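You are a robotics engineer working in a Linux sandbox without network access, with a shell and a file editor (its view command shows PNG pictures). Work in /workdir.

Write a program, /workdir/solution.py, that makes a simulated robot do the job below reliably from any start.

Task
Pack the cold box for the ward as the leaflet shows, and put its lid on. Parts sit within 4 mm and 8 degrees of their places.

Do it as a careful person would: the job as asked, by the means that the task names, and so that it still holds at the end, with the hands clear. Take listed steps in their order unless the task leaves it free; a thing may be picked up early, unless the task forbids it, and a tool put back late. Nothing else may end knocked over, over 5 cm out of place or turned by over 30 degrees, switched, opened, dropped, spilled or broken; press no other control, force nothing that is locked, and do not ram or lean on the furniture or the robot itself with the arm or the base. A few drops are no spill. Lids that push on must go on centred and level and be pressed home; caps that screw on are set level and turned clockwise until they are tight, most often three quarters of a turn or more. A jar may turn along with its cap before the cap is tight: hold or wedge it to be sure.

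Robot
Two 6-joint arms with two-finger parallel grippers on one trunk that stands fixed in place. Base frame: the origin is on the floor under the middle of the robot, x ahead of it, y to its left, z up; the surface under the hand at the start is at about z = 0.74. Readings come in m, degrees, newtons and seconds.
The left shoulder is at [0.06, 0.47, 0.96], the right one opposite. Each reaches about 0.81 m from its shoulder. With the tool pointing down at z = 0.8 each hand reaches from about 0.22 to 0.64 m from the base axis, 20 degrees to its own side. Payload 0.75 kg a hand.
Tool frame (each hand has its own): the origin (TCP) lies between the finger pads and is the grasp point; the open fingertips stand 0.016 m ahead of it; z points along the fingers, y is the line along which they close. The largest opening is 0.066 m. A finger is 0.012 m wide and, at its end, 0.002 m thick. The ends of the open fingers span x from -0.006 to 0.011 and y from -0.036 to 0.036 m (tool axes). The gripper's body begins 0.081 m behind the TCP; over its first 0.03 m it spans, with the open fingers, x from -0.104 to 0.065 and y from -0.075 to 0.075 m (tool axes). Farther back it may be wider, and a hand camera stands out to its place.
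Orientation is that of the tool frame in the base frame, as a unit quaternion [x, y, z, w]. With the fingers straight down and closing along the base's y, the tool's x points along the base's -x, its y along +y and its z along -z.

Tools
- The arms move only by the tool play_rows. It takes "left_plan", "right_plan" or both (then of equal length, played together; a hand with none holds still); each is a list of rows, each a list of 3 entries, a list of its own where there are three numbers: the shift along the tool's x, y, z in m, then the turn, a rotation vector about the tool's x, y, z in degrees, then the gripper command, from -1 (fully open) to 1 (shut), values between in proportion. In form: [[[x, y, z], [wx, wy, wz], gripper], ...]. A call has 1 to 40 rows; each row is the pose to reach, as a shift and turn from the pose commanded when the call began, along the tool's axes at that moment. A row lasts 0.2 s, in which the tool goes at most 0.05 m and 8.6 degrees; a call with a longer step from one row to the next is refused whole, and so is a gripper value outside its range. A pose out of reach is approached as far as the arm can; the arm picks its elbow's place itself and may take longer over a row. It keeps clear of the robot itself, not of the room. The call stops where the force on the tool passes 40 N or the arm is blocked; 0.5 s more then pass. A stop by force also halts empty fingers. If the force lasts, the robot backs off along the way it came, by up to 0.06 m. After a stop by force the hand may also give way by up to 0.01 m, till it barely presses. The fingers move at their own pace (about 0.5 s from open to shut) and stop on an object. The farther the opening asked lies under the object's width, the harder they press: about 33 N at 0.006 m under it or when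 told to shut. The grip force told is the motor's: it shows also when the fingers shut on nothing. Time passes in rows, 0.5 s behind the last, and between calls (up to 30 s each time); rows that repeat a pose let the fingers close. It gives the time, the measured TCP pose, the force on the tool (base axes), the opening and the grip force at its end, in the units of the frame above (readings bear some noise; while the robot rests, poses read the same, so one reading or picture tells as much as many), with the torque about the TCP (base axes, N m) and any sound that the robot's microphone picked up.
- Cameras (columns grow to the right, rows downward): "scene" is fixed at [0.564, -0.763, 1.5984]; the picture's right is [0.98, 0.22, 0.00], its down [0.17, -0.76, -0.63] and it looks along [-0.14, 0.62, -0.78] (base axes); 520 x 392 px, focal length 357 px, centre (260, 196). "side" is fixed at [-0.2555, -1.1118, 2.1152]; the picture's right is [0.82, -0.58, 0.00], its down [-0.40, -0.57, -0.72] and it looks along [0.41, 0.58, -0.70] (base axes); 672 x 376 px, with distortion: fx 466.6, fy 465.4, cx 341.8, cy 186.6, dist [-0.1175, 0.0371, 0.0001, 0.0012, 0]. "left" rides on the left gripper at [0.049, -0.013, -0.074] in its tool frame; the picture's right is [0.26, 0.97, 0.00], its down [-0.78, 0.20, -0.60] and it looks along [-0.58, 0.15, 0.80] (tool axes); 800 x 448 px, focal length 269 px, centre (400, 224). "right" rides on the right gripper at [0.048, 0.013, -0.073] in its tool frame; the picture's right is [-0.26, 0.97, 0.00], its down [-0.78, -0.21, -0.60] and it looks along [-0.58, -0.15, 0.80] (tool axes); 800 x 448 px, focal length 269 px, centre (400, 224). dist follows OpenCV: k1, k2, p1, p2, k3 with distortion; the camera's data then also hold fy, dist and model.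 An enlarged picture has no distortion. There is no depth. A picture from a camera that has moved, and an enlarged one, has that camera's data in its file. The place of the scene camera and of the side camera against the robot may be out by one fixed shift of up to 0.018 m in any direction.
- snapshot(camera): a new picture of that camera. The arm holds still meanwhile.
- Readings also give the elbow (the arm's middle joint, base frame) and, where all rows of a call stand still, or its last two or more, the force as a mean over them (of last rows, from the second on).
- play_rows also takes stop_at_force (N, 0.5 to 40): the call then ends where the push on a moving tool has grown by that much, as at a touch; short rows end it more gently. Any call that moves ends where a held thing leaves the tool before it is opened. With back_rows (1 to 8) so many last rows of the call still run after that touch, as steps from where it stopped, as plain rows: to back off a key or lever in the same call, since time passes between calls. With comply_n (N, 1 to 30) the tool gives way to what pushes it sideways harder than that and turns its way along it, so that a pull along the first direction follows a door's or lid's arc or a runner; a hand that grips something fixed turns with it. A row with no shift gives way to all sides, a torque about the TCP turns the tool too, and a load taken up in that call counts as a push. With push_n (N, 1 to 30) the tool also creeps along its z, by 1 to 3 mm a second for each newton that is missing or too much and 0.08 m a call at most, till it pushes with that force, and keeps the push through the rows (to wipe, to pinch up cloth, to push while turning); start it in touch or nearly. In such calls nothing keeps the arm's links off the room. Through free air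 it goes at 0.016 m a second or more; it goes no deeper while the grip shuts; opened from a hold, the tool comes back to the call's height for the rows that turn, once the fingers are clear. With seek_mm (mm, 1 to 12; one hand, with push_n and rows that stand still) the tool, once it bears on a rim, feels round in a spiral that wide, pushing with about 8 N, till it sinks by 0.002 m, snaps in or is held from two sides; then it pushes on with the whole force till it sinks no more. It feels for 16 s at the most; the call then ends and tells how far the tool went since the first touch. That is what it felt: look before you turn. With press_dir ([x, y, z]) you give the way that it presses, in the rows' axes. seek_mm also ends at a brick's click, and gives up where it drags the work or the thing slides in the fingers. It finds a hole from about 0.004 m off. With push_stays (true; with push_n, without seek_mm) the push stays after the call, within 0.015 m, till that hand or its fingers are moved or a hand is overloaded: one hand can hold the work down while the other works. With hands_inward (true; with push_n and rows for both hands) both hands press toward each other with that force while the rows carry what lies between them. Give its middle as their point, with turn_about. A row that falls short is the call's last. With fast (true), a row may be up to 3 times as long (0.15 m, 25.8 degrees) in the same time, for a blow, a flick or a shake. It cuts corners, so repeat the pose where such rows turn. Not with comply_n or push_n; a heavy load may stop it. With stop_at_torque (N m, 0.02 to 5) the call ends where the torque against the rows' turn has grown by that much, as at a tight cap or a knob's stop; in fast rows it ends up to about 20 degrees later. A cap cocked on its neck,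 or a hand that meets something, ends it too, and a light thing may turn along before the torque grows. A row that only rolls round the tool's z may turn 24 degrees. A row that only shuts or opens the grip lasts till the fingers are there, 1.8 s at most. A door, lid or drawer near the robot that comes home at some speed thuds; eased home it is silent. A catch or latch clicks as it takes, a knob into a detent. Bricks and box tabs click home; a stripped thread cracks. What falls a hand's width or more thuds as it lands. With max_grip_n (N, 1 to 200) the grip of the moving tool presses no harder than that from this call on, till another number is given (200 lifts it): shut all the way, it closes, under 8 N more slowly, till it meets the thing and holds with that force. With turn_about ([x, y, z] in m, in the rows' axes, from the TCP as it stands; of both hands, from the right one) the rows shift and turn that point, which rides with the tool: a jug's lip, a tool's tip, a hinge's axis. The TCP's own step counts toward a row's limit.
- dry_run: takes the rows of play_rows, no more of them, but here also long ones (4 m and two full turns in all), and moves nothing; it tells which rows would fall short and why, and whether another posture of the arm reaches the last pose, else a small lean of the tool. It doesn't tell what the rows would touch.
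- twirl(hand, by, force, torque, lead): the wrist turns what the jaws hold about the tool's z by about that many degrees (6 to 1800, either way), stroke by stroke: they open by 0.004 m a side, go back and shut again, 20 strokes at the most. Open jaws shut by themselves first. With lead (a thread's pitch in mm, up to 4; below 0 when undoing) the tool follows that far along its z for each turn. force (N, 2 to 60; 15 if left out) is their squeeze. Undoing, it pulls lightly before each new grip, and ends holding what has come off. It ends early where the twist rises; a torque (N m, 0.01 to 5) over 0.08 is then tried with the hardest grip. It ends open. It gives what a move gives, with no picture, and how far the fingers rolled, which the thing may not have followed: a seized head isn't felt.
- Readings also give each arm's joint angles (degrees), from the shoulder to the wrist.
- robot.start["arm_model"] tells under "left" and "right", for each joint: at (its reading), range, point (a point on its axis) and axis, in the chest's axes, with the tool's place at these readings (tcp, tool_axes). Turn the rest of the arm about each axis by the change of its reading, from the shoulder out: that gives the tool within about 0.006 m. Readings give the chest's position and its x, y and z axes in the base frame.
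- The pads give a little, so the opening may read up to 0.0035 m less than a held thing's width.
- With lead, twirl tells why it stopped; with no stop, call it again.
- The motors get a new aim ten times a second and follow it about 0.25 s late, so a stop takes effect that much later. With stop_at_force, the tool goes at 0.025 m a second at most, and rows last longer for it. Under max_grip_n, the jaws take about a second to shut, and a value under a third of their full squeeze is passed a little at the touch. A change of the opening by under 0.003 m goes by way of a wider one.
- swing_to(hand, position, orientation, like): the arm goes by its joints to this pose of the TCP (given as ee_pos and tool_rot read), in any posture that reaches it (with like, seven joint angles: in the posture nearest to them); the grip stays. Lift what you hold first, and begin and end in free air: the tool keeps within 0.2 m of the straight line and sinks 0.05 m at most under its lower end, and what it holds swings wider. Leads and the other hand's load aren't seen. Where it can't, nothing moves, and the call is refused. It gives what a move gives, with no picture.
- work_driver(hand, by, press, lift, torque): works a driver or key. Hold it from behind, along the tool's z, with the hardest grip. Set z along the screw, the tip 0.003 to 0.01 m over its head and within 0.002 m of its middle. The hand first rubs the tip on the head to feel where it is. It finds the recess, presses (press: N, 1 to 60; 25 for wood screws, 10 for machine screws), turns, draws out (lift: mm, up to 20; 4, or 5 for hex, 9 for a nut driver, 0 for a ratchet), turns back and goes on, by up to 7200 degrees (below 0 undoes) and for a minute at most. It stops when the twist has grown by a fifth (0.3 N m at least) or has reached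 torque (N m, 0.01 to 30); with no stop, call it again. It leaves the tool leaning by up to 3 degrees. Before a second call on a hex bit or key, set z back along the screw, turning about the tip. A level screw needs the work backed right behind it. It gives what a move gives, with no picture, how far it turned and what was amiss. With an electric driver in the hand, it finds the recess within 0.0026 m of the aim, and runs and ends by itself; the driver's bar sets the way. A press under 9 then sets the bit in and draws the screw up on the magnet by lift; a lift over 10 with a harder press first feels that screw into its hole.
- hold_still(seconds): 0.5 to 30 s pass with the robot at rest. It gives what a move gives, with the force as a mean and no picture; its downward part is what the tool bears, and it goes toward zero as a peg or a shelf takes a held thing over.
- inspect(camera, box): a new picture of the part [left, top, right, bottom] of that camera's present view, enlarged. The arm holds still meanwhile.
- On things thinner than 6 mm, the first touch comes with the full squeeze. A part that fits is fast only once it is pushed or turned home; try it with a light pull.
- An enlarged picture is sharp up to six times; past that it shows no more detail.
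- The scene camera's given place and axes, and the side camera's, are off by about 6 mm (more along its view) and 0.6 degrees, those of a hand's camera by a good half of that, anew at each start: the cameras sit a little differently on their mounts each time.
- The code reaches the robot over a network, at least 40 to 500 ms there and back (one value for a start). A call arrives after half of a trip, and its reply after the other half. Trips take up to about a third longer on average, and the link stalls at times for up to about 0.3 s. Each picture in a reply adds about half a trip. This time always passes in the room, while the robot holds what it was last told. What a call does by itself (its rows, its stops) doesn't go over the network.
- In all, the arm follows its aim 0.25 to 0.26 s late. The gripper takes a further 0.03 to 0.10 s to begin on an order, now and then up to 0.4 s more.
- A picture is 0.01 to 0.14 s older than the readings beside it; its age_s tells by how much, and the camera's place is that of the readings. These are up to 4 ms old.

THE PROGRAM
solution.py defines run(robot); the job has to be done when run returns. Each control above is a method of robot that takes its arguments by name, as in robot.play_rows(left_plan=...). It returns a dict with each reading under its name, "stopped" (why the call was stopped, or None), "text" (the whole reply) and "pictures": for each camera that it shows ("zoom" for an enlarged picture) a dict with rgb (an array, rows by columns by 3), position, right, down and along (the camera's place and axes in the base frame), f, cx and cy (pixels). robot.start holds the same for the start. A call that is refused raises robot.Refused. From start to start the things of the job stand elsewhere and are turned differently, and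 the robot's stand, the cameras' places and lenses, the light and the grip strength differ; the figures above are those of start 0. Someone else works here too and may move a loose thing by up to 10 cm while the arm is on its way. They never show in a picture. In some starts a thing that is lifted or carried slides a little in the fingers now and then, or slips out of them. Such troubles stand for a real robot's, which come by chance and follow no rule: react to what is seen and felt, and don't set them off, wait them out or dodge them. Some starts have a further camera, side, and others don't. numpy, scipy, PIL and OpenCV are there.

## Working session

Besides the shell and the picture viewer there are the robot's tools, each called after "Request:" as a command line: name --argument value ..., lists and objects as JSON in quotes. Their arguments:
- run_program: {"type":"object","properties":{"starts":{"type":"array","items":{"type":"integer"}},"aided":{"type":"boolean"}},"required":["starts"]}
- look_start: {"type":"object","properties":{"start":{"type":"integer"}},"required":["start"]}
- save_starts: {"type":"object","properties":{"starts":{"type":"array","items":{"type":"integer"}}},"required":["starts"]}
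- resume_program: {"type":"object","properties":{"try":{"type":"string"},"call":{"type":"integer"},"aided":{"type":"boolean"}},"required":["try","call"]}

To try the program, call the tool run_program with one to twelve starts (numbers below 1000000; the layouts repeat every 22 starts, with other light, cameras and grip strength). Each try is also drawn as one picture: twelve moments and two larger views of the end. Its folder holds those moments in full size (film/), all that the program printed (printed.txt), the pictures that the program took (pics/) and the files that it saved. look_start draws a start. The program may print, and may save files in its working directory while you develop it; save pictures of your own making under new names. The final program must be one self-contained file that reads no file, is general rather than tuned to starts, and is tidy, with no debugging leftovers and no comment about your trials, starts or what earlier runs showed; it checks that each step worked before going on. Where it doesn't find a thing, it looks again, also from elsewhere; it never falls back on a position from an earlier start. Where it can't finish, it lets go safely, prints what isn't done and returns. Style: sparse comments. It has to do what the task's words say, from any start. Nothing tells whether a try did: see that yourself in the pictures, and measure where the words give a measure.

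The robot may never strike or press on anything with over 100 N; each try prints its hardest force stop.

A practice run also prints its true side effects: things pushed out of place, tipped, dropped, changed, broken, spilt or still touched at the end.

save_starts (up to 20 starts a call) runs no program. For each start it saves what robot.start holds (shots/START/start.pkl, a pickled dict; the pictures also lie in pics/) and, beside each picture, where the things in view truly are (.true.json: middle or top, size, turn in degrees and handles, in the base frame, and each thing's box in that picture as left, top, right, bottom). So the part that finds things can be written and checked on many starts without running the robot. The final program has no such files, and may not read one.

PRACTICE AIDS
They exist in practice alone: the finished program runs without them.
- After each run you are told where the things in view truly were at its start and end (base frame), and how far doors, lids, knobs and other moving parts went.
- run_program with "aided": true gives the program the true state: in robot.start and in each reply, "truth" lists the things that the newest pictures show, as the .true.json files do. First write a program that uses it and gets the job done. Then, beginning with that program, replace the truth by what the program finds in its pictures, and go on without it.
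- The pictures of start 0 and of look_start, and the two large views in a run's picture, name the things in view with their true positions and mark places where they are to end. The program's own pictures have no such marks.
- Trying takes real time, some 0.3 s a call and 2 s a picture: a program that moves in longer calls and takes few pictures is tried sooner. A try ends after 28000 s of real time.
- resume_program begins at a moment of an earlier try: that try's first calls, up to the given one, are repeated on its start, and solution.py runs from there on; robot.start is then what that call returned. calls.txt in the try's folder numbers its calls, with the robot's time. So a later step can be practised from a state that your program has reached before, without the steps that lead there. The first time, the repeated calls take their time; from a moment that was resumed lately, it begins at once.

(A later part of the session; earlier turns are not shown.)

Request:
run_program --starts '[1,2,3,4,6,7,8,9,10,11,12,16]' --aided true

```text
start 1: the program ran to its end; ended at 431 s after 240 calls; force stops 0; side effects: none; picture: runs/016_start1/film.png
truly, at the start (base frame, m): cold box middle [0.485, -0.087, 0.79], turned -173.0 degrees; vial insert middle [0.568, 0.215, 0.782], turned -90.0 degrees; insulin vial middle [0.614, 0.416, 0.769], turned 5.0 degrees; insulin vial middle [0.549, 0.069, 0.769], turned -83.0 degrees; insulin vial middle [0.364, 0.256, 0.769], turned 137.0 degrees; temperature logger middle [0.468, 0.061, 0.77], turned -69.0 degrees; cool pack middle [0.536, -0.551, 0.777], turned -49.0 degrees; cool pack middle [0.343, -0.282, 0.777], turned 165.0 degrees; cold box lid middle [0.53, -0.269, 0.769], turned 0.0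 degrees; cold dose board middle [0.525, 0.185, 0.749], turned -90.0 degrees; cool pack board middle [0.525, -0.325, 0.743], turned -90.0 degrees
truly, at the end (base frame, m): cold box middle [0.339, -0.038, 0.79], turned -148.0 degrees; vial insert middle [0.339, -0.039, 0.792], turned -148.0 degrees; insulin vial middle [0.349, 0.002, 0.793], turned -48.0 degrees; insulin vial middle [0.381, -0.05, 0.793], turned -161.0 degrees; temperature logger middle [0.298, -0.031, 0.794], turned 32.0 degrees; cool pack middle [0.272, -0.077, 0.793], turned 32.0 degrees; cool pack middle [0.405, 0.003, 0.793], turned 31.0 degrees; cold box lid middle [0.339, -0.037, 0.855], turned 32.0 degrees; cool pack board middle [0.525, -0.325, 0.743], turned -90.0 degrees; cold dose board middle [0.524, 0.193, 0.749], turned -93.0 degrees
The cold box is packed and closed.
calls 240 t 431 cpu 31

start 2: the program ran to its end; ended at 572 s after 325 calls; force stops 0; side effects: none; picture: runs/016_start2/film.png
truly, at the start (base frame, m): cold box middle [0.529, 0.055, 0.79], turned -89.0 degrees; vial insert middle [0.592, 0.326, 0.782], turned -9.0 degrees; insulin vial middle [0.335, 0.384, 0.769], turned 129.0 degrees; insulin vial middle [0.609, 0.202, 0.775], turned -49.0 degrees; insulin vial middle [0.376, -0.02, 0.769], turned -83.0 degrees; temperature logger middle [0.405, 0.04, 0.77], turned 38.0 degrees; cool pack middle [0.489, -0.429, 0.777], turned 126.0 degrees; cool pack middle [0.588, -0.351, 0.783], turned -7.0 degrees; cold box lid middle [0.53, -0.169, 0.769], turned 0.0 degrees; cool pack board middle [0.525, -0.225, 0.743], turned -90.0 degrees; cold dose board middle [0.525, 0.285, 0.749], turned -90.0 degrees
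truly, at the end (base frame, m): cold box middle [0.312, 0.007, 0.79], turned -102.0 degrees; vial insert middle [0.313, 0.008, 0.792], turned -102.0 degrees; insulin vial middle [0.291, 0.043, 0.793], turned 118.0 degrees; insulin vial middle [0.349, 0.03, 0.793], turned -21.0 degrees; insulin vial middle [0.336, -0.027, 0.793], turned -141.0 degrees; temperature logger middle [0.277, -0.016, 0.794], turned 78.0 degrees; cool pack middle [0.294, -0.068, 0.793], turned -102.0 degrees; cool pack middle [0.331, 0.084, 0.793], turned 77.0 degrees; cold box lid middle [0.311, 0.008, 0.855], turned 78.0 degrees; cold dose board middle [0.525, 0.285, 0.749], turned -90.0 degrees; cool pack board middle [0.525, -0.225, 0.743], turned -90.0 degrees
The cold box is packed and closed.
calls 325 t 572 cpu 55

start 3: the program ran to its end; ended at 452 s after 275 calls; force stops 0; side effects: none; picture: runs/016_start3/film.png
truly, at the start (base frame, m): cold box middle [0.575, 0.1, 0.79], turned -90.0 degrees; vial insert middle [0.647, 0.494, 0.776], turned 174.0 degrees; insulin vial middle [0.415, 0.403, 0.755], turned 83.0 degrees; insulin vial middle [0.421, 0.303, 0.769], turned 133.0 degrees; insulin vial middle [0.541, 0.252, 0.775], turned -155.0 degrees; temperature logger middle [0.447, 0.109, 0.77], turned 132.0 degrees; cool pack middle [0.405, -0.079, 0.777], turned 144.0 degrees; cool pack middle [0.521, -0.28, 0.783], turned -113.0 degrees; cold box lid middle [0.58, -0.119, 0.769], turned 0.0 degrees; cool pack board middle [0.575, -0.175, 0.743], turned -90.0 degrees; cold dose board middle [0.575, 0.335, 0.749], turned -90.0 degrees
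truly, at the end (base frame, m): cold box middle [0.305, 0.051, 0.79], turned -89.0 degrees; vial insert middle [0.306, 0.052, 0.792], turned -90.0 degrees; insulin vial middle [0.335, 0.081, 0.793], turned 114.0 degrees; insulin vial middle [0.276, 0.083, 0.793], turned 145.0 degrees; insulin vial middle [0.336, 0.023, 0.793], turned -139.0 degrees; temperature logger middle [0.275, 0.022, 0.794], turned -90.0 degrees; cool pack middle [0.306, 0.128, 0.793], turned -89.0 degrees; cool pack middle [0.303, -0.027, 0.793], turned -89.0 degrees; cold box lid middle [0.304, 0.05, 0.855], turned 91.0 degrees; cold dose board middle [0.575, 0.335, 0.749], turned -90.0 degrees
The cold box is packed and closed.
calls 275 t 452 cpu 40

start 4: the program ran to its end; ended at 526 s after 262 calls; force stops 0; side effects: none; picture: runs/016_start4/film.png
truly, at the start (base frame, m): cold box middle [0.587, 0.051, 0.79], turned -176.0 degrees; vial insert middle [0.652, 0.267, 0.782], turned 85.0 degrees; insulin vial middle [0.459, 0.184, 0.769], turned -62.0 degrees; insulin vial middle [0.423, 0.433, 0.769], turned -125.0 degrees; insulin vial middle [0.394, 0.268, 0.769], turned 139.0 degrees; temperature logger middle [0.445, -0.014, 0.77], turned -16.0 degrees; cool pack middle [0.631, -0.235, 0.783], turned 166.0 degrees; cool pack middle [0.602, -0.429, 0.777], turned 75.0 degrees; cold box lid middle [0.464, -0.158, 0.769], turned 171.0 degrees; cold dose board middle [0.589, 0.308, 0.749], turned -91.0 degrees; cool pack board middle [0.559, -0.233, 0.743], turned -90.0 degrees
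truly, at the end (base frame, m): cold box middle [0.343, 0.047, 0.79], turned -162.0 degrees; vial insert middle [0.345, 0.046, 0.792], turned -162.0 degrees; insulin vial middle [0.326, 0.008, 0.793], turned -46.0 degrees; insulin vial middle [0.384, 0.027, 0.793], turned -108.0 degrees; insulin vial middle [0.364, 0.084, 0.793], turned 101.0 degrees; cool pack middle [0.419, 0.071, 0.793], turned -162.0 degrees; cool pack middle [0.268, 0.022, 0.793], turned 19.0 degrees; cold box lid middle [0.343, 0.046, 0.855], turned -162.0 degrees; cold dose board middle [0.588, 0.308, 0.749], turned -91.0 degrees; cool pack board middle [0.559, -0.233, 0.743], turned -90.0 degrees
The cold box is packed and closed.
calls 262 t 526 cpu 48

start 6: the program ran to its end; ended at 571 s after 335 calls; force stops 0; side effects: none; picture: runs/016_start6/film.png
truly, at the start (base frame, m): cold box middle [0.521, 0.14, 0.79], turned -178.0 degrees; vial insert middle [0.651, 0.406, 0.782], turned 66.0 degrees; insulin vial middle [0.369, 0.297, 0.769], turned 68.0 degrees; insulin vial middle [0.447, 0.318, 0.755], turned 93.0 degrees; insulin vial middle [0.676, 0.184, 0.769], turned 71.0 degrees; temperature logger middle [0.628, 0.294, 0.776], turned 10.0 degrees; cool pack middle [0.408, -0.052, 0.777], turned 150.0 degrees; cool pack middle [0.608, -0.257, 0.783], turned -115.0 degrees; cold box lid middle [0.58, -0.119, 0.769], turned 0.0 degrees; cold dose board middle [0.598, 0.335, 0.749], turned -88.0 degrees; cool pack board middle [0.575, -0.175, 0.743], turned -90.0 degrees
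truly, at the end (base frame, m): cold box middle [0.334, 0.083, 0.79], turned -147.0 degrees; vial insert middle [0.334, 0.081, 0.792], turned -147.0 degrees; insulin vial middle [0.325, 0.038, 0.793], turned 43.0 degrees; insulin vial middle [0.342, 0.123, 0.793], turned 166.0 degrees; insulin vial middle [0.376, 0.071, 0.793], turned -102.0 degrees; temperature logger middle [0.293, 0.089, 0.794], turned 33.0 degrees; cool pack middle [0.268, 0.042, 0.793], turned 33.0 degrees; cold box lid middle [0.334, 0.083, 0.855], turned 33.0 degrees; cold dose board middle [0.61, 0.333, 0.749], turned -89.0 degrees
The cold box is packed and closed.
calls 335 t 571 cpu 44

start 7: the program ran to its end; ended at 758 s after 521 calls; force stops 0; side effects: cold dose0 is still touched; picture: runs/016_start7/film.png
truly, at the start (base frame, m): cold box middle [0.537, -0.058, 0.79], turned 173.0 degrees; vial insert middle [0.601, 0.289, 0.782], turned 92.0 degrees; insulin vial middle [0.473, 0.359, 0.769], turned -148.0 degrees; insulin vial middle [0.371, -0.021, 0.769], turned -92.0 degrees; insulin vial middle [0.367, 0.299, 0.755], turned 77.0 degrees; temperature logger middle [0.308, 0.215, 0.77], turned -51.0 degrees; cool pack middle [0.505, -0.375, 0.783], turned -90.0 degrees; cool pack middle [0.595, -0.563, 0.777], turned 47.0 degrees; cold box lid middle [0.519, -0.27, 0.769], turned -177.0 degrees; cold dose board middle [0.517, 0.195, 0.749], turned -95.0 degrees; cool pack board middle [0.525, -0.325, 0.743], turned -90.0 degrees
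truly, at the end (base frame, m): cold box middle [0.333, -0.006, 0.79], turned 157.0 degrees; vial insert middle [0.333, -0.004, 0.792], turned 157.0 degrees; insulin vial middle [0.344, -0.037, 0.824], turned 131.0 degrees; insulin vial middle [0.292, -0.02, 0.793], turned -30.0 degrees; insulin vial middle [0.367, 0.299, 0.755], turned 77.0 degrees; temperature logger middle [0.308, 0.215, 0.77], turned -51.0 degrees; cool pack middle [0.263, 0.027, 0.793], turned 157.0 degrees; cool pack middle [0.404, -0.039, 0.793], turned 157.0 degrees; cold box lid middle [0.519, -0.27, 0.769], turned -177.0 degrees; cold dose board middle [0.517, 0.195, 0.749], turned -95.0 degrees; cool pack board middle [0.525, -0.325, 0.743], turned -90.0 degrees
Traceback (most recent call last):
  File "solution.py", line 2046, in run
    real_run(Recorder(robot))
    ~~~~~~~~^^^^^^^^^^^^^^^^^
  File "solution.py", line 1960, in run
    job.pack()
    ~~~~~~~~^^
  File "solution.py", line 1943, in pack
    self.carry_out(self.plan.choose(kind))
    ~~~~~~~~~~~~~~^^^^^^^^^^^^^^^^^^^^^^^^
  File "solution.py", line 1784, in carry_out
    elif not self.seat(arm):
             ~~~~~~~~~^^^^^
  File "solution.py", line 1841, in seat
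    if sight is not None and way.lower(sight):
                             ~~~~~~~~~^^^^^^^
  File "solution.py", line 1595, in lower
    if all(self.enter(sight, *gate) for gate in self.seat.gates):
       ~~~^^^^^^^^^^^^^^^^^^^^^^^^^^^^^^^^^^^^^^^^^^^^^^^^^^^^^^
  File "solution.py", line 1595, in <genexpr>
    if all(self.enter(sight, *gate) for gate in self.seat.gates):
           ~~~~~~~~~~^^^^^^^^^^^^^^
  File "solution.py", line 1564, in enter
    if not self.align(sight, height, aside, allowed):
           ~~~~~~~~~~^^^^^^^^^^^^^^^^^^^^^^^^^^^^^^^
  File "solution.py", line 1554, in align
    seen = sight()
  File "solution.py", line 1863, in <lambda>
    sight = lambda: self.look(arm).load_seen
                    ~~~~~~~~~^^^^^
  File "solution.py", line 1626, in look
    view = arm.picture()
  File "solution.py", line 891, in picture
    pic = self.robot.snapshot(camera=self.side)["pictures"][self.side]
          ~~~~~~~~~~~~~~~~~~~^^^^^^^^^^^^^^^^^^
  File "solution.py", line 2029, in call
    if self.n > LIMIT: raise RuntimeError('call budget')
                       ^^^^^^^^^^^^^^^^^^^^^^^^^^^^^^^^^
RuntimeError: call budget

calls 521 t 758 cpu 71

start 8: the program ran to its end; ended at 451 s after 269 calls; force stops 0; side effects: none; picture: runs/016_start8/film.png
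truly, at the start (base frame, m): cold box middle [0.487, 0.003, 0.79], turned 87.0 degrees; vial insert middle [0.568, 0.265, 0.782], turned -90.0 degrees; insulin vial middle [0.476, 0.387, 0.769], turned -140.0 degrees; insulin vial middle [0.604, 0.114, 0.769], turned 18.0 degrees; insulin vial middle [0.64, 0.406, 0.769], turned -139.0 degrees; temperature logger middle [0.425, 0.385, 0.77], turned 14.0 degrees; cool pack middle [0.369, -0.14, 0.777], turned -176.0 degrees; cool pack middle [0.384, -0.458, 0.777], turned -21.0 degrees; cold box lid middle [0.53, -0.219, 0.769], turned 0.0 degrees; cold dose board middle [0.525, 0.235, 0.749], turned -90.0 degrees; cool pack board middle [0.525, -0.275, 0.743], turned -90.0 degrees
truly, at the end (base frame, m): cold box middle [0.311, -0.006, 0.79], turned 100.0 degrees; vial insert middle [0.313, -0.007, 0.792], turned 100.0 degrees; insulin vial middle [0.279, 0.016, 0.793], turned -118.0 degrees; insulin vial middle [0.289, -0.042, 0.793], turned -60.0 degrees; insulin vial middle [0.348, -0.031, 0.793], turned -144.0 degrees; temperature logger middle [0.338, 0.027, 0.794], turned 100.0 degrees; cool pack middle [0.328, -0.082, 0.793], turned -80.0 degrees; cool pack middle [0.299, 0.072, 0.793], turned -79.0 degrees; cold box lid middle [0.31, -0.005, 0.855], turned 100.0 degrees; cool pack board middle [0.526, -0.273, 0.743], turned -90.0 degrees; cold dose board middle [0.525, 0.235, 0.749], turned -90.0 degrees
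The cold box is packed and closed.
calls 269 t 451 cpu 43

start 9: the program ran to its end; ended at 405 s after 255 calls; force stops 0; side effects: none; picture: runs/016_start9/film.png
truly, at the start (base frame, m): cold box middle [0.556, 0.021, 0.79], turned -179.0 degrees; vial insert middle [0.673, 0.35, 0.781], turned -45.0 degrees; insulin vial middle [0.552, 0.391, 0.769], turned 14.0 degrees; insulin vial middle [0.483, 0.17, 0.769], turned -60.0 degrees; insulin vial middle [0.563, 0.167, 0.775], turned -70.0 degrees; temperature logger middle [0.422, 0.205, 0.77], turned -13.0 degrees; cool pack middle [0.636, -0.525, 0.777], turned -174.0 degrees; cool pack middle [0.446, -0.181, 0.777], turned -136.0 degrees; cold box lid middle [0.651, -0.264, 0.769], turned -85.0 degrees; cool pack board middle [0.618, -0.284, 0.743], turned -89.0 degrees; cold dose board middle [0.63, 0.229, 0.749], turned -88.0 degrees
truly, at the end (base frame, m): cold box middle [0.336, 0.002, 0.79], turned -149.0 degrees; vial insert middle [0.338, 0.002, 0.792], turned -149.0 degrees; insulin vial middle [0.349, 0.043, 0.793], turned -42.0 degrees; insulin vial middle [0.379, -0.009, 0.793], turned -90.0 degrees; insulin vial middle [0.327, -0.04, 0.793], turned -105.0 degrees; temperature logger middle [0.298, 0.012, 0.794], turned 31.0 degrees; cool pack middle [0.403, 0.043, 0.793], turned -149.0 degrees; cool pack middle [0.268, -0.035, 0.793], turned -149.0 degrees; cold box lid middle [0.335, 0.002, 0.855], turned -149.0 degrees; cool pack board middle [0.618, -0.284, 0.743], turned -89.0 degrees
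The cold box is packed and closed.
calls 255 t 405 cpu 33

start 10: the program ran to its end; ended at 386 s after 247 calls; force stops 0; side effects: none; picture: runs/016_start10/film.png
truly, at the start (base frame, m): cold box middle [0.451, 0.064, 0.79], turned -2.0 degrees; vial insert middle [0.568, 0.315, 0.782], turned -90.0 degrees; insulin vial middle [0.605, 0.147, 0.769], turned 46.0 degrees; insulin vial middle [0.639, 0.492, 0.769], turned 92.0 degrees; insulin vial middle [0.463, 0.447, 0.769], turned -141.0 degrees; temperature logger middle [0.621, 0.008, 0.77], turned 70.0 degrees; cool pack middle [0.54, -0.477, 0.777], turned 164.0 degrees; cool pack middle [0.603, -0.325, 0.783], turned -103.0 degrees; cold box lid middle [0.563, -0.178, 0.769], turned -87.0 degrees; cool pack board middle [0.525, -0.221, 0.743], turned -90.0 degrees; cold dose board middle [0.525, 0.285, 0.749], turned -90.0 degrees
truly, at the end (base frame, m): cold box middle [0.334, 0.01, 0.79], turned 14.0 degrees; vial insert middle [0.336, 0.01, 0.792], turned 14.0 degrees; insulin vial middle [0.358, 0.046, 0.793], turned 158.0 degrees; insulin vial middle [0.315, -0.026, 0.793], turned 23.0 degrees; insulin vial middle [0.3, 0.033, 0.793], turned 154.0 degrees; temperature logger middle [0.372, -0.013, 0.794], turned 14.0 degrees; cool pack middle [0.258, -0.006, 0.793], turned -166.0 degrees; cool pack middle [0.411, 0.031, 0.793], turned -166.0 degrees; cold box lid middle [0.335, 0.009, 0.855], turned -166.0 degrees; cold dose board middle [0.525, 0.285, 0.749], turned -90.0 degrees; cool pack board middle [0.525, -0.221, 0.743], turned -90.0 degrees
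The cold box is packed and closed.
calls 247 t 386 cpu 28

start 11: the program ran to its end; ended at 503 s after 297 calls; force stops 1, the hardest at 40 N; side effects: none; picture: runs/016_start11/film.png
truly, at the start (base frame, m): cold box middle [0.41, 0.018, 0.79], turned -3.0 degrees; vial insert middle [0.65, 0.034, 0.776], turned -2.0 degrees; insulin vial middle [0.545, 0.4, 0.769], turned 153.0 degrees; insulin vial middle [0.648, -0.089, 0.769], turned -39.0 degrees; insulin vial middle [0.595, 0.191, 0.775], turned -52.0 degrees; temperature logger middle [0.377, 0.253, 0.77], turned -119.0 degrees; cool pack middle [0.502, -0.433, 0.777], turned 102.0 degrees; cool pack middle [0.576, -0.34, 0.783], turned -84.0 degrees; cold box lid middle [0.58, -0.219, 0.769], turned 0.0 degrees; cold dose board middle [0.575, 0.235, 0.749], turned -90.0 degrees; cool pack board middle [0.575, -0.275, 0.743], turned -90.0 degrees
truly, at the end (base frame, m): cold box middle [0.311, 0.005, 0.79], turned 12.0 degrees; vial insert middle [0.312, 0.006, 0.792], turned 12.0 degrees; insulin vial middle [0.276, 0.028, 0.793], turned 86.0 degrees; insulin vial middle [0.335, 0.041, 0.793], turned 124.0 degrees; insulin vial middle [0.29, -0.03, 0.793], turned -114.0 degrees; temperature logger middle [0.347, -0.017, 0.794], turned -168.0 degrees; cool pack middle [0.234, -0.009, 0.793], turned -168.0 degrees; cool pack middle [0.388, 0.024, 0.793], turned 12.0 degrees; cold box lid middle [0.311, 0.004, 0.855], turned 12.0 degrees; cool pack board middle [0.575, -0.275, 0.743], turned -90.0 degrees; cold dose board middle [0.575, 0.235, 0.749], turned -90.0 degrees
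The cold box is packed and closed.
calls 297 t 502 cpu 39

start 12: the program ran to its end; ended at 537 s after 319 calls; force stops 0; side effects: none; picture: runs/016_start12/film.png
truly, at the start (base frame, m): cold box middle [0.547, 0.161, 0.79], turned -95.0 degrees; vial insert middle [0.559, 0.47, 0.782], turned 75.0 degrees; insulin vial middle [0.366, 0.41, 0.769], turned 113.0 degrees; insulin vial middle [0.371, 0.214, 0.769], turned 130.0 degrees; insulin vial middle [0.396, 0.527, 0.769], turned -60.0 degrees; temperature logger middle [0.332, 0.265, 0.77], turned -168.0 degrees; cool pack middle [0.573, -0.352, 0.777], turned -51.0 degrees; cool pack middle [0.547, -0.208, 0.783], turned 97.0 degrees; cold box lid middle [0.464, -0.065, 0.769], turned 179.0 degrees; cold dose board middle [0.525, 0.385, 0.749], turned -90.0 degrees; cool pack board middle [0.507, -0.14, 0.743], turned -90.0 degrees
truly, at the end (base frame, m): cold box middle [0.43, 0.16, 0.79], turned -105.0 degrees; vial insert middle [0.431, 0.158, 0.792], turned -105.0 degrees; insulin vial middle [0.452, 0.121, 0.793], turned -146.0 degrees; insulin vial middle [0.41, 0.195, 0.793], turned 151.0 degrees; insulin vial middle [0.469, 0.178, 0.793], turned 171.0 degrees; temperature logger middle [0.395, 0.136, 0.794], turned -105.0 degrees; cool pack middle [0.453, 0.234, 0.793], turned -105.0 degrees; cool pack middle [0.41, 0.085, 0.793], turned -105.0 degrees; cold box lid middle [0.43, 0.16, 0.855], turned -105.0 degrees; cold dose board middle [0.525, 0.385, 0.749], turned -90.0 degrees
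The cold box is packed and closed.
calls 319 t 537 cpu 68

start 16: the program ran to its end; ended at 677 s after 337 calls; force stops 0; side effects: none; picture: runs/016_start16/film.png
truly, at the start (base frame, m): cold box middle [0.545, 0.021, 0.79], turned 1.0 degrees; vial insert middle [0.639, 0.347, 0.781], turned -108.0 degrees; insulin vial middle [0.376, 0.224, 0.769], turned 30.0 degrees; insulin vial middle [0.727, 0.152, 0.755], turned 93.0 degrees; insulin vial middle [0.45, -0.096, 0.769], turned -131.0 degrees; temperature logger middle [0.408, 0.338, 0.77], turned 15.0 degrees; cool pack middle [0.555, -0.325, 0.783], turned -90.0 degrees; cool pack middle [0.416, -0.4, 0.75], turned -174.0 degrees; cold box lid middle [0.58, -0.219, 0.769], turned 0.0 degrees; cold dose board middle [0.576, 0.23, 0.749], turned -92.0 degrees; cool pack board middle [0.575, -0.275, 0.743], turned -90.0 degrees
truly, at the end (base frame, m): cold box middle [0.337, 0.003, 0.79], turned 30.0 degrees; vial insert middle [0.339, 0.003, 0.792], turned 30.0 degrees; insulin vial middle [0.299, 0.013, 0.793], turned 42.0 degrees; insulin vial middle [0.351, 0.043, 0.793], turned -164.0 degrees; insulin vial middle [0.327, -0.038, 0.793], turned -52.0 degrees; temperature logger middle [0.38, -0.009, 0.794], turned 30.0 degrees; cool pack middle [0.268, -0.032, 0.793], turned -150.0 degrees; cool pack middle [0.406, 0.039, 0.793], turned 30.0 degrees; cold box lid middle [0.338, 0.003, 0.855], turned 30.0 degrees; cool pack board middle [0.575, -0.275, 0.743], turned -90.0 degrees
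The cold box is packed and closed.
calls 337 t 676 cpu 42
```

```bash
cd /workdir; ls runs/016_start7; cat runs/016_start7/printed.txt | head -5; for s in 7 11 2 6 12 16; do echo == $s; grep -E "MOVE|SEATED|SLIPPED|STOPPED|TEXT|fingers| down" runs/016_start$s/debug.txt | cut -c1-150; done
```

```text
calls.txt
debug.txt
film
film.png
log.pkl
notes.pkl
pics
printed.txt
solution.py
Traceback (most recent call last):
  File "solution.py", line 2046, in run
    real_run(Recorder(robot))
    ~~~~~~~~^^^^^^^^^^^^^^^^^
  File "solution.py", line 1960, in run
== 7
 21 fingers 347 0.7797752808988764 [-0.0009 -0.0007  0.0021]
 21 fingers 390 0.8387096774193549 [0.0044 0.0008 0.0014]
 21 MOVE vial right at [ 0.373 -0.022  0.771] a1 p0 c3.9 > [ 0.34 -0.2 ] tilt 0 yaw 29 t=45
 33   down [1.9 -0.4 -0.2 mm -0.1 -0.5 0.2 deg]
 36 MOVE cold box right at [ 0.539 -0.06   0.789] a15 p7 c0.2 > [0.33 0.  ] tilt 0 yaw 157 t=101
 47 MOVE cool pack right at [ 0.504 -0.379  0.78 ] a0 p-7 c1.4  t=125
 74  SEATED cool pack True [78.7 -1.8 53.6] err 2.1 mm 1.7 deg TRUE centre in box [79. -1. 53.] yaw 0 tilt 0
 74 MOVE cool pack right at [ 0.591 -0.565  0.78 ] a0 p-7 c1.6  t=168
102  SEATED cool pack True [-77.8   0.2  54.2] err 0.8 mm 0.9 deg TRUE centre in box [-78.  -1.  53.] yaw 0 tilt 0
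102 MOVE vial insert left at [0.604 0.286 0.783] a14 p7 c0.5  t=210
148  SEATED vial insert True [-1.3  1.3 52.2] err 2.0 mm 0.8 deg TRUE centre in box [-2.  1. 52.] yaw 0 tilt 0
148 MOVE vial right at [ 0.344 -0.198  0.768] a1 p0 c0.5  t=275
167  SEATED vial True [28.6 28.9 52.3] err 0.4 mm 0.8 deg TRUE centre in box [28. 28. 53.] yaw 165 tilt 0
167 MOVE vial left at [0.475 0.355 0.771] a23 p0 c0.8  t=309
198  SEATED vial True [-27.5 -30.   53.7] err 5.2 mm 1.2 deg TRUE centre in box [-29. -30.  53.] yaw -31 tilt 0
200  SEATED vial True [-28.4 -29.4  53.2] err 6.3 mm 1.2 deg TRUE centre in box [-29. -30.  53.] yaw -31 tilt 0
202  SEATED vial True [-28.2 -29.3  53. ] err 6.3 mm 0.1 deg TRUE centre in box [-29. -30.  53.] yaw -31 tilt 0
202 MOVE vial right at [0.373 0.007 0.793] a10 p7 c3.6  t=366
347   down [-3.6 0.9 -0.3 mm 0.4 0.6 0.3 deg]
350 MOVE vial right at [ 0.523 -0.116  0.77 ] a10 p7 c1.0  t=553
493   down [-6.0 0.6 -0.3 mm 0.5 0.7 0.5 deg]
496 MOVE vial right at [ 0.525 -0.115  0.77 ] a10 p7 c1.0  t=727
== 11
 21 fingers 439 0.8607843137254902 [ 0.0049 -0.0054 -0.0029]
 21 fingers 399 0.973170731707317 [-0.0028 -0.0023  0.0079]
 21 MOVE cold box left at [0.405 0.018 0.79 ] a10 p0 c0.2 > [0.3 0. ] tilt 0 yaw 11 t=45
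 33 MOVE cool pack right at [ 0.495 -0.436  0.778] a12 p-7 c1.2  t=83
 71  SEATED cool pack True [-77.5   2.3  53.5] err 2.4 mm 1.4 deg TRUE centre in box [-78.   2.  53.] yaw -180 tilt 0
 71 MOVE cool pack right at [ 0.57  -0.343  0.781] a12 p22 c2.2  t=136
 97  SEATED cool pack True [79.4  1.5 52.9] err 2.3 mm 0.9 deg TRUE centre in box [80.  2. 53.] yaw 0 tilt 0
 97 MOVE vial insert left at [0.646 0.032 0.775] a11 p-45 c11.2 > [0.4 0.4] tilt 0 yaw 150 t=177
100 MOVE vial insert left at [0.589 0.068 0.775] a22 p22 c2.8  t=188
132  SEATED vial insert True [ 0.6 -1.3 52.6] err 1.4 mm 0.6 deg TRUE centre in box [ 2. -2. 52.] yaw 0 tilt 0
132 MOVE vial left at [0.541 0.401 0.77 ] a0 p0 c0.5  t=239
162  SEATED vial True [-29.   27.6  52.6] err 1.1 mm 0.8 deg TRUE centre in box [-29.  28.  53.] yaw 74 tilt 0
162 MOVE vial left at [0.59  0.19  0.773] a23 p15 c1.4  t=281
183  SEATED vial True [-28.6 -33.4  52.7] err 1.3 mm 1.1 deg TRUE centre in box [-27. -32.  53.] yaw -126 tilt 0
183 MOVE vial right at [ 0.641 -0.092  0.766] a2 p30 c9.2 > [ 0.55 -0.08] tilt 0 yaw -30 t=314
189    STOPPED stopped in row 5 (right hand): the force on the tool passed its limit at 40 N (the readings are from after the stop); the commanded pos
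190 MOVE vial right at [ 0.643 -0.096  0.768] a1 p37 c9.3 > [ 0.4  -0.12] tilt 0 yaw 150 t=333
201   down [-1.3 -1.1 -1.6 mm -0.4 -0.2 -0.3 deg]
204 MOVE vial right at [ 0.402 -0.12   0.768] a19 p7 c1.2  t=361
243  SEATED vial True [31.8 31.6 52.1] err 0.7 mm 0.3 deg TRUE centre in box [32. 31. 53.] yaw 112 tilt 0
243 MOVE logger left at [0.373 0.256 0.768] a3 p0 c0.6  t=411
265  SEATED logger True [ 31.4 -29.5  53.4] err 0.9 mm 0.7 deg TRUE centre in box [ 31. -29.  54.] yaw -180 tilt 0
267  SEATED cool pack True [78.1  1.8 52.5] err 1.8 mm 1.6 deg TRUE centre in box [79.  3. 53.] yaw 0 tilt 0
267  SEATED cool pack True [-78.7   3.4  53.1] err 3.1 mm 1.4 deg TRUE centre in box [-78.   2.  53.] yaw -180 tilt 0
267  SEATED vial True [31.5 30.6 53. ] err 0.7 mm 0.2 deg TRUE centre in box [31. 30. 53.] yaw 112 tilt 0
267  SEATED vial False [-28.6 -33.4  52.7] err 4.2 mm 1.1 deg TRUE centre in box [-28. -31.  53.] yaw -126 tilt 0
269  SEATED vial True [-27.9 -30.7  52.2] err 1.7 mm 0.3 deg TRUE centre in box [-28. -31.  53.] yaw -126 tilt 0
269  SEATED vial True [-28.8  29.7  52.8] err 1.5 mm 0.5 deg TRUE centre in box [-29.  30.  53.] yaw 74 tilt 0
269  SEATED logger False [ 31.4 -29.5  53.4] err 0.9 mm 0.7 deg TRUE centre in box [ 31. -29.  54.] yaw -180 tilt 0
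269 MOVE lid right at [ 0.573 -0.224  0.769] a0 p7 c0.2  t=453
295  SEATED lid True [  0.2  -1.7 114.6] err 1.7 mm 0.2 deg TRUE centre in box [ -0.  -1. 115.] yaw 0 tilt 0
== 2
 21 fingers 436 0.9376344086021505 [0.0005 0.0001 0.001 ]
 21 fingers 478 0.9855670103092784 [ 0.0006 -0.0042 -0.0035]
 21 MOVE vial right at [ 0.372 -0.019  0.772] a3 p0 c4.2 > [ 0.34 -0.2 ] tilt 0 yaw 0 t=43
 33   down [2.5 3.5 1.1 mm 0.8 -0.7 -0.2 deg]
 36 MOVE logger left at [0.402 0.042 0.77 ] a2 p-7 c4.4 > [0.37 0.24] tilt 0 yaw 90 t=97
 49   down [-0.2 -2.3 -1.0 mm -0.5 0.2 -0.3 deg]
 52 MOVE cold box left at [0.527 0.059 0.789] a0 p0 c0.1 > [0.3 0. ] tilt 0 yaw -103 t=130
 64 MOVE cool pack right at [ 0.49  -0.429  0.779] a12 p-7 c1.1  t=157
 90  SEATED cool pack True [78.7  1.4 51.9] err 2.0 mm 1.1 deg TRUE centre in box [79.  3. 53.] yaw 0 tilt 0
 90 MOVE cool pack right at [ 0.584 -0.351  0.784] a0 p22 c1.6  t=199
128  SEATED cool pack True [-80.8   2.5  54.8] err 3.9 mm 0.4 deg TRUE centre in box [-79.   3.  53.] yaw 179 tilt 0
128 MOVE vial insert left at [0.587 0.328 0.782] a1 p0 c0.0  t=258
158  SEATED vial insert False [ 0.  0. 52.] err 0.0 mm 0.0 deg TRUE centre in box [ 1.  0. 52.] yaw 0 tilt 0
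160  SEATED vial insert True [ 0.4 -0.5 52.4] err 0.7 mm 0.4 deg TRUE centre in box [ 1.  0. 52.] yaw 0 tilt 0
160 MOVE vial right at [ 0.342 -0.197  0.771] a3 p0 c0.9  t=305
180  SEATED vial True [28.3 30.7 52.4] err 1.2 mm 0.9 deg TRUE centre in box [28. 31. 53.] yaw -38 tilt 0
180 MOVE vial left at [0.329 0.386 0.77 ] a23 p-7 c1.1  t=339
199  SEATED vial True [-32.  -29.1  51.5] err 1.9 mm 0.4 deg TRUE centre in box [-31. -29.  53.] yaw -140 tilt 0
199 MOVE vial left at [0.605 0.204 0.777] a22 p15 c1.6  t=372
218  SEATED vial True [-29.8  31.6  52.8] err 3.1 mm 0.8 deg TRUE centre in box [-29.  31.  53.] yaw 80 tilt 0
218 MOVE logger left at [0.374 0.244 0.768] a3 p0 c0.2  t=401
240  SEATED logger True [ 30.9 -28.4  53.2] err 1.9 mm 0.5 deg TRUE centre in box [ 31. -29.  54.] yaw -180 tilt 0
242  SEATED cool pack True [-79.3   2.7  52.1] err 3.4 mm 1.6 deg TRUE centre in box [-78.   3.  53.] yaw 179 tilt 0
242  SEATED cool pack True [79.3  1.1 51.8] err 1.9 mm 0.4 deg TRUE centre in box [80.  1. 53.] yaw 0 tilt 0
242  SEATED vial False [-29.8  31.6  52.8] err 1.3 mm 0.8 deg TRUE centre in box [-29.  32.  53.] yaw 81 tilt 0
242  SEATED vial False [28.3 30.7 52.4] err 1.2 mm 0.9 deg TRUE centre in box [29. 32. 53.] yaw -39 tilt 0
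242  SEATED vial False [-32.  -29.1  51.5] err 1.7 mm 0.4 deg TRUE centre in box [-30. -28.  53.] yaw -140 tilt 0
242  SEATED logger False [ 30.9 -28.4  53.2] err 1.9 mm 0.5 deg TRUE centre in box [ 31. -29.  54.] yaw -180 tilt 0
242 MOVE lid right at [ 0.526 -0.168  0.768] a0 p0 c0.1  t=432
297   down [2.6 2.7 0.8 mm 0.6 -0.6 0.3 deg]
300 MOVE lid right at [ 0.528 -0.164  0.767] a0 p0 c0.1  t=532
323  SEATED lid True [ -0.4  -0.1 116.3] err 1.0 mm 1.6 deg TRUE centre in box [ -1.  -1. 115.] yaw -180 tilt 0
== 6
 21 fingers 483 0.9857142857142858 [ 0.0022  0.005  -0.004 ]
 21 fingers 425 0.8415841584158416 [ 0.0046 -0.0006 -0.0033]
 21 MOVE cold box left at [0.52  0.144 0.79 ] a14 p0 c0.1 > [0.33 0.08] tilt 0 yaw -148 t=42
 33 MOVE cool pack left at [ 0.408 -0.049  0.779] a12 p22 c2.0  t=79
 86   down [-1.7 -1.6 -4.6 mm 0.1 0.1 0.1 deg]
 89 MOVE cool pack right at [ 0.281 -0.161  0.772] a0 p0 c2.5  t=184
114  SEATED cool pack True [77.4 -0.9 53.3] err 1.0 mm 1.5 deg TRUE centre in box [79. -1. 53.] yaw -180 tilt 0
114 MOVE cool pack right at [ 0.605 -0.25   0.778] a0 p37 c5.9  t=222
144  SEATED cool pack False [-78.   0.  53.] err 0.0 mm 0.0 deg TRUE centre in box [-78.   3.  53.] yaw 0 tilt 0
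146  SEATED cool pack False [-78.   0.  53.] err 0.0 mm 0.0 deg TRUE centre in box [-78.   3.  53.] yaw 0 tilt 0
146 MOVE vial insert left at [0.649 0.405 0.787] a21 p15 c1.2  t=274
182  SEATED vial insert True [-0.8 -1.  52.4] err 1.2 mm 0.8 deg TRUE centre in box [ 1. -1. 52.] yaw 0 tilt 0
182 MOVE vial left at [0.37  0.301 0.767] a22 p0 c0.5  t=328
207  SEATED vial True [32.2 33.1 52.6] err 1.3 mm 0.6 deg TRUE centre in box [33. 32. 53.] yaw -170 tilt 0
207 MOVE vial left at [0.449 0.318 0.756] a11 p-52 c12.9 > [0.37 0.36] tilt 0 yaw -149 t=364
218   down [-7.7 5.7 4.5 mm 1.1 1.4 -0.1 deg]
221 MOVE vial left at [0.379 0.359 0.774] a9 p0 c0.5  t=392
242  SEATED vial True [-28.8 -29.7  53.2] err 1.0 mm 0.6 deg TRUE centre in box [-28. -29.  53.] yaw -47 tilt 0
242 MOVE vial left at [0.674 0.185 0.77 ] a9 p-30 c7.6 > [0.46 0.32] tilt 0 yaw -149 t=422
254   down [-1.1 1.4 2.6 mm 0.2 0.2 -0.1 deg]
257 MOVE vial left at [0.461 0.319 0.772] a8 p7 c0.9  t=454
288  SEATED vial True [-28.8  32.7  52. ] err 2.0 mm 1.3 deg TRUE centre in box [-29.  32.  53.] yaw 45 tilt 0
288 MOVE logger left at [0.633 0.288 0.776] a3 p15 c2.6  t=492
308  SEATED logger True [ 31.3 -27.5  52.8] err 1.7 mm 0.6 deg TRUE centre in box [ 31. -28.  54.] yaw -180 tilt 0
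310  SEATED cool pack False [77.4 -0.9 53.3] err 1.0 mm 1.5 deg TRUE centre in box [77. -2. 53.] yaw -180 tilt 0
312  SEATED cool pack True [77. -1. 53.] err 1.4 mm 0.2 deg TRUE centre in box [77. -2. 53.] yaw -180 tilt 0
312  SEATED cool pack False [-78.   0.  53.] err 0.0 mm 0.0 deg TRUE centre in box [-79.   2.  53.] yaw 0 tilt 0
312  SEATED vial False [32.2 33.1 52.6] err 1.9 mm 0.6 deg TRUE centre in box [32. 32. 53.] yaw -170 tilt 0
312  SEATED vial True [-29.6 -29.6  52.8] err 1.8 mm 0.5 deg TRUE centre in box [-29. -30.  53.] yaw -47 tilt 0
312  SEATED vial False [-28.8  32.7  52. ] err 2.1 mm 1.3 deg TRUE centre in box [-29.  32.  53.] yaw 45 tilt 0
312  SEATED logger False [ 31.3 -27.5  52.8] err 1.7 mm 0.6 deg TRUE centre in box [ 31. -28.  54.] yaw -180 tilt 0
312 MOVE lid right at [ 0.578 -0.119  0.769] a0 p22 c1.3  t=526
333  SEATED lid True [  0.1  -1.5 117.7] err 2.2 mm 1.1 deg TRUE centre in box [  0.   0. 115.] yaw -180 tilt 0
== 12
 21 fingers 445 0.9270833333333334 [ 0.0001 -0.0022 -0.0021]
 21 fingers 461 0.9705263157894737 [ 0.0028  0.0023 -0.0005]
 21 MOVE vial left at [0.37  0.214 0.771] a22 p0 c3.8 > [0.28 0.16] tilt 0 yaw 0 t=41
 32   down [1.6 -4.2 0.2 mm -0.5 -0.2 -0.1 deg]
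 35 MOVE cold box left at [0.55  0.162 0.789] a12 p0 c0.0 > [0.42 0.16] tilt 0 yaw -109 t=91
 47 MOVE cool pack right at [ 0.574 -0.352  0.778] a17 p0 c5.0 > [0.28 0.  ] tilt 0 yaw 150 t=112
 59   down [0.9 -5.9 4.7 mm -1.0 -0.1 -0.1 deg]
 62 MOVE cool pack left at [0.282 0.005 0.781] a12 p-7 c1.1  t=144
 91  SEATED cool pack True [-77.    1.6  51.5] err 2.2 mm 1.2 deg TRUE centre in box [-78.   3.  53.] yaw 0 tilt 0
 91 MOVE cool pack right at [ 0.548 -0.207  0.788] a19 p0 c5.1 > [0.28 0.  ] tilt 0 yaw 150 t=184
103   down [-0.5 -6.5 5.2 mm -1.7 -0.1 -0.1 deg]
106 MOVE cool pack left at [0.284 0.003 0.782] a12 p-7 c1.4  t=213
135  SEATED cool pack True [78.2 -0.5 53.1] err 0.5 mm 0.6 deg TRUE centre in box [78.  0. 53.] yaw 0 tilt 0
135 MOVE vial insert left at [0.557 0.473 0.781] a23 p0 c0.4  t=254
177  SEATED vial insert True [-0.   1.5 52.3] err 1.5 mm 0.2 deg TRUE centre in box [ 1.  1. 52.] yaw 0 tilt 0
177 MOVE vial left at [0.279 0.156 0.769] a21 p0 c0.5  t=304
197  SEATED vial True [-29.4 -28.7  52.8] err 0.8 mm 0.1 deg TRUE centre in box [-29. -28.  53.] yaw -104 tilt 0
197 MOVE vial left at [0.392 0.531 0.768] a7 p7 c1.6  t=331
219  SEATED vial True [-28.   33.1  51.8] err 2.0 mm 0.8 deg TRUE centre in box [-28.  32.  53.] yaw -84 tilt 0
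219 MOVE vial left at [0.364 0.411 0.769] a6 p7 c1.8  t=364
221 MOVE vial left at [0.357 0.361 0.769] a15 p7 c1.8  t=369
246  SEATED vial True [31.9 31.9 51.8] err 0.7 mm 0.7 deg TRUE centre in box [31. 31. 53.] yaw -41 tilt 0
246 MOVE logger left at [0.331 0.264 0.769] a2 p-7 c4.3  t=405
281  SEATED logger True [ 31.9 -27.7  54.1] err 1.1 mm 0.8 deg TRUE centre in box [ 32. -28.  54.] yaw 0 tilt 0
283  SEATED cool pack False [78.2 -0.5 53.1] err 0.5 mm 0.6 deg TRUE centre in box [78.  0. 53.] yaw 0 tilt 0
283  SEATED cool pack True [-77.5   2.9  53. ] err 3.0 mm 0.4 deg TRUE centre in box [-77.   3.  53.] yaw 0 tilt 0
283  SEATED vial True [-29.3 -28.5  53.3] err 1.0 mm 0.2 deg TRUE centre in box [-29. -28.  53.] yaw -104 tilt 0
283  SEATED vial True [-27.6  33.2  52.6] err 2.2 mm 0.4 deg TRUE centre in box [-28.  33.  53.] yaw -84 tilt 0
283  SEATED logger False [ 31.9 -27.7  54.1] err 1.1 mm 0.8 deg TRUE centre in box [ 32. -28.  54.] yaw 0 tilt 0
283  SEATED vial True [32.  31.7 52.4] err 1.0 mm 0.8 deg TRUE centre in box [31. 31. 53.] yaw -41 tilt 0
283 MOVE lid left at [ 0.464 -0.064  0.768] a1 p37 c8.5  t=450
317  SEATED lid True [ -0.5  -0.8 115.2] err 1.0 mm 0.2 deg TRUE centre in box [  0.  -0. 115.] yaw 0 tilt 0
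== 16
 21 fingers 472 0.963265306122449 [-0.0019 -0.0025 -0.0027]
 21 fingers 482 0.964 [ 0.0019  0.0026 -0.004 ]
 21 MOVE cold box left at [0.542 0.016 0.79 ] a13 p15 c0.4 > [0.33 0.  ] tilt 0 yaw 30 t=49
 33 MOVE cool pack right at [ 0.548 -0.331  0.782] a0 p-7 c1.1  t=88
 71  SEATED cool pack True [-77.6   2.7  53.6] err 2.9 mm 1.0 deg TRUE centre in box [-77.   3.  53.] yaw -180 tilt 0
 71 MOVE cool pack right at [ 0.406 -0.405  0.746] a1 p82 c21.1 > [ 0.26 -0.35] tilt 90 yaw 59 t=152
 83   down [2.2 1.0 0.8 mm 0.1 -0.4 0.2 deg]
 86 MOVE cool pack right at [ 0.28  -0.319  0.748] a0 p52 c10.9 > [ 0.34 -0.2 ] tilt 0 yaw 150 t=187
 97   down [0.6 -2.4 0.6 mm -0.5 -0.5 0.0 deg]
100 MOVE cool pack right at [ 0.341 -0.198  0.778] a12 p22 c2.6  t=217
153  SEATED cool pack True [78.4 -1.1 55. ] err 1.6 mm 0.4 deg TRUE centre in box [78. -0. 53.] yaw 0 tilt 0
153 MOVE vial insert left at [0.639 0.34  0.781] a9 p7 c1.5  t=306
182  SEATED vial insert False [ 0.  0. 52.] err 0.0 mm 0.0 deg TRUE centre in box [ 0. -1. 52.] yaw 0 tilt 0
184  SEATED vial insert True [-0.  -1.1 54.7] err 2.0 mm 1.0 deg TRUE centre in box [ 0. -1. 52.] yaw 0 tilt 0
184 MOVE vial left at [0.375 0.224 0.769] a21 p0 c0.5  t=366
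186 MOVE vial left at [0.31  0.147 0.769] a20 p0 c0.5  t=373
206  SEATED vial True [-29.1  27.1  52. ] err 1.7 mm 1.4 deg TRUE centre in box [-29.  28.  53.] yaw 12 tilt 0
206 MOVE vial right at [ 0.448 -0.104  0.77 ] a2 p0 c0.7  t=408
226  SEATED vial True [-28.5 -30.1  52.6] err 1.6 mm 1.3 deg TRUE centre in box [-29. -30.  53.] yaw -82 tilt 0
226 MOVE vial left at [0.723 0.144 0.757] a11 p-127 c23.0 > [0.49 0.47] tilt 90 yaw -90 t=448
233 MOVE vial left at [0.727 0.144 0.756] a23 p135 c24.0 > [0.49 0.43] tilt 90 yaw -90 t=467
246   down [-1.0 3.5 0.6 mm -0.2 -1.1 0.3 deg]
249 MOVE vial left at [0.494 0.399 0.757] a0 p52 c9.2 > [0.49 0.44] tilt 0 yaw -120 t=503
260   down [-0.7 2.3 2.3 mm 0.5 -0.5 0.2 deg]
263 MOVE vial left at [0.492 0.44  0.772] a8 p0 c0.5  t=535
283  SEATED vial True [32.3 27.1 52.3] err 2.3 mm 1.0 deg TRUE centre in box [32. 28. 53.] yaw 166 tilt 0
283 MOVE logger left at [0.407 0.33  0.773] a3 p7 c0.5  t=572
307  SEATED logger True [ 30.9 -32.5  53.3] err 1.9 mm 0.6 deg TRUE centre in box [ 31. -33.  54.] yaw 0 tilt 0
309  SEATED cool pack True [77.1 -2.4 52.6] err 2.7 mm 1.3 deg TRUE centre in box [77. -3. 53.] yaw 0 tilt 0
309  SEATED cool pack True [-78.3   3.1  53.8] err 3.0 mm 0.7 deg TRUE centre in box [-78.   3.  53.] yaw -180 tilt 0
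309  SEATED vial True [-29.  -31.   52.9] err 0.7 mm 0.5 deg TRUE centre in box [-29. -31.  53.] yaw -82 tilt 0
309  SEATED vial True [31.3 27.6 52.5] err 1.8 mm 0.2 deg TRUE centre in box [32. 27. 53.] yaw 166 tilt 0
309  SEATED logger False [ 30.9 -32.5  53.3] err 1.9 mm 0.6 deg TRUE centre in box [ 31. -33.  54.] yaw 0 tilt 0
311  SEATED logger True [ 31.  -33.1  53.8] err 2.4 mm 0.5 deg TRUE centre in box [ 31. -33.  54.] yaw 0 tilt 0
311  SEATED vial True [-29.1  27.6  52.6] err 2.3 mm 0.6 deg TRUE centre in box [-29.  28.  53.] yaw 12 tilt 0
311 MOVE lid right at [ 0.575 -0.227  0.771] a5 p7 c0.2  t=621
335  SEATED lid True [  0.9  -1.1 115.3] err 1.4 mm 0.2 deg TRUE centre in box [  1.  -1. 115.] yaw 0 tilt 0
```

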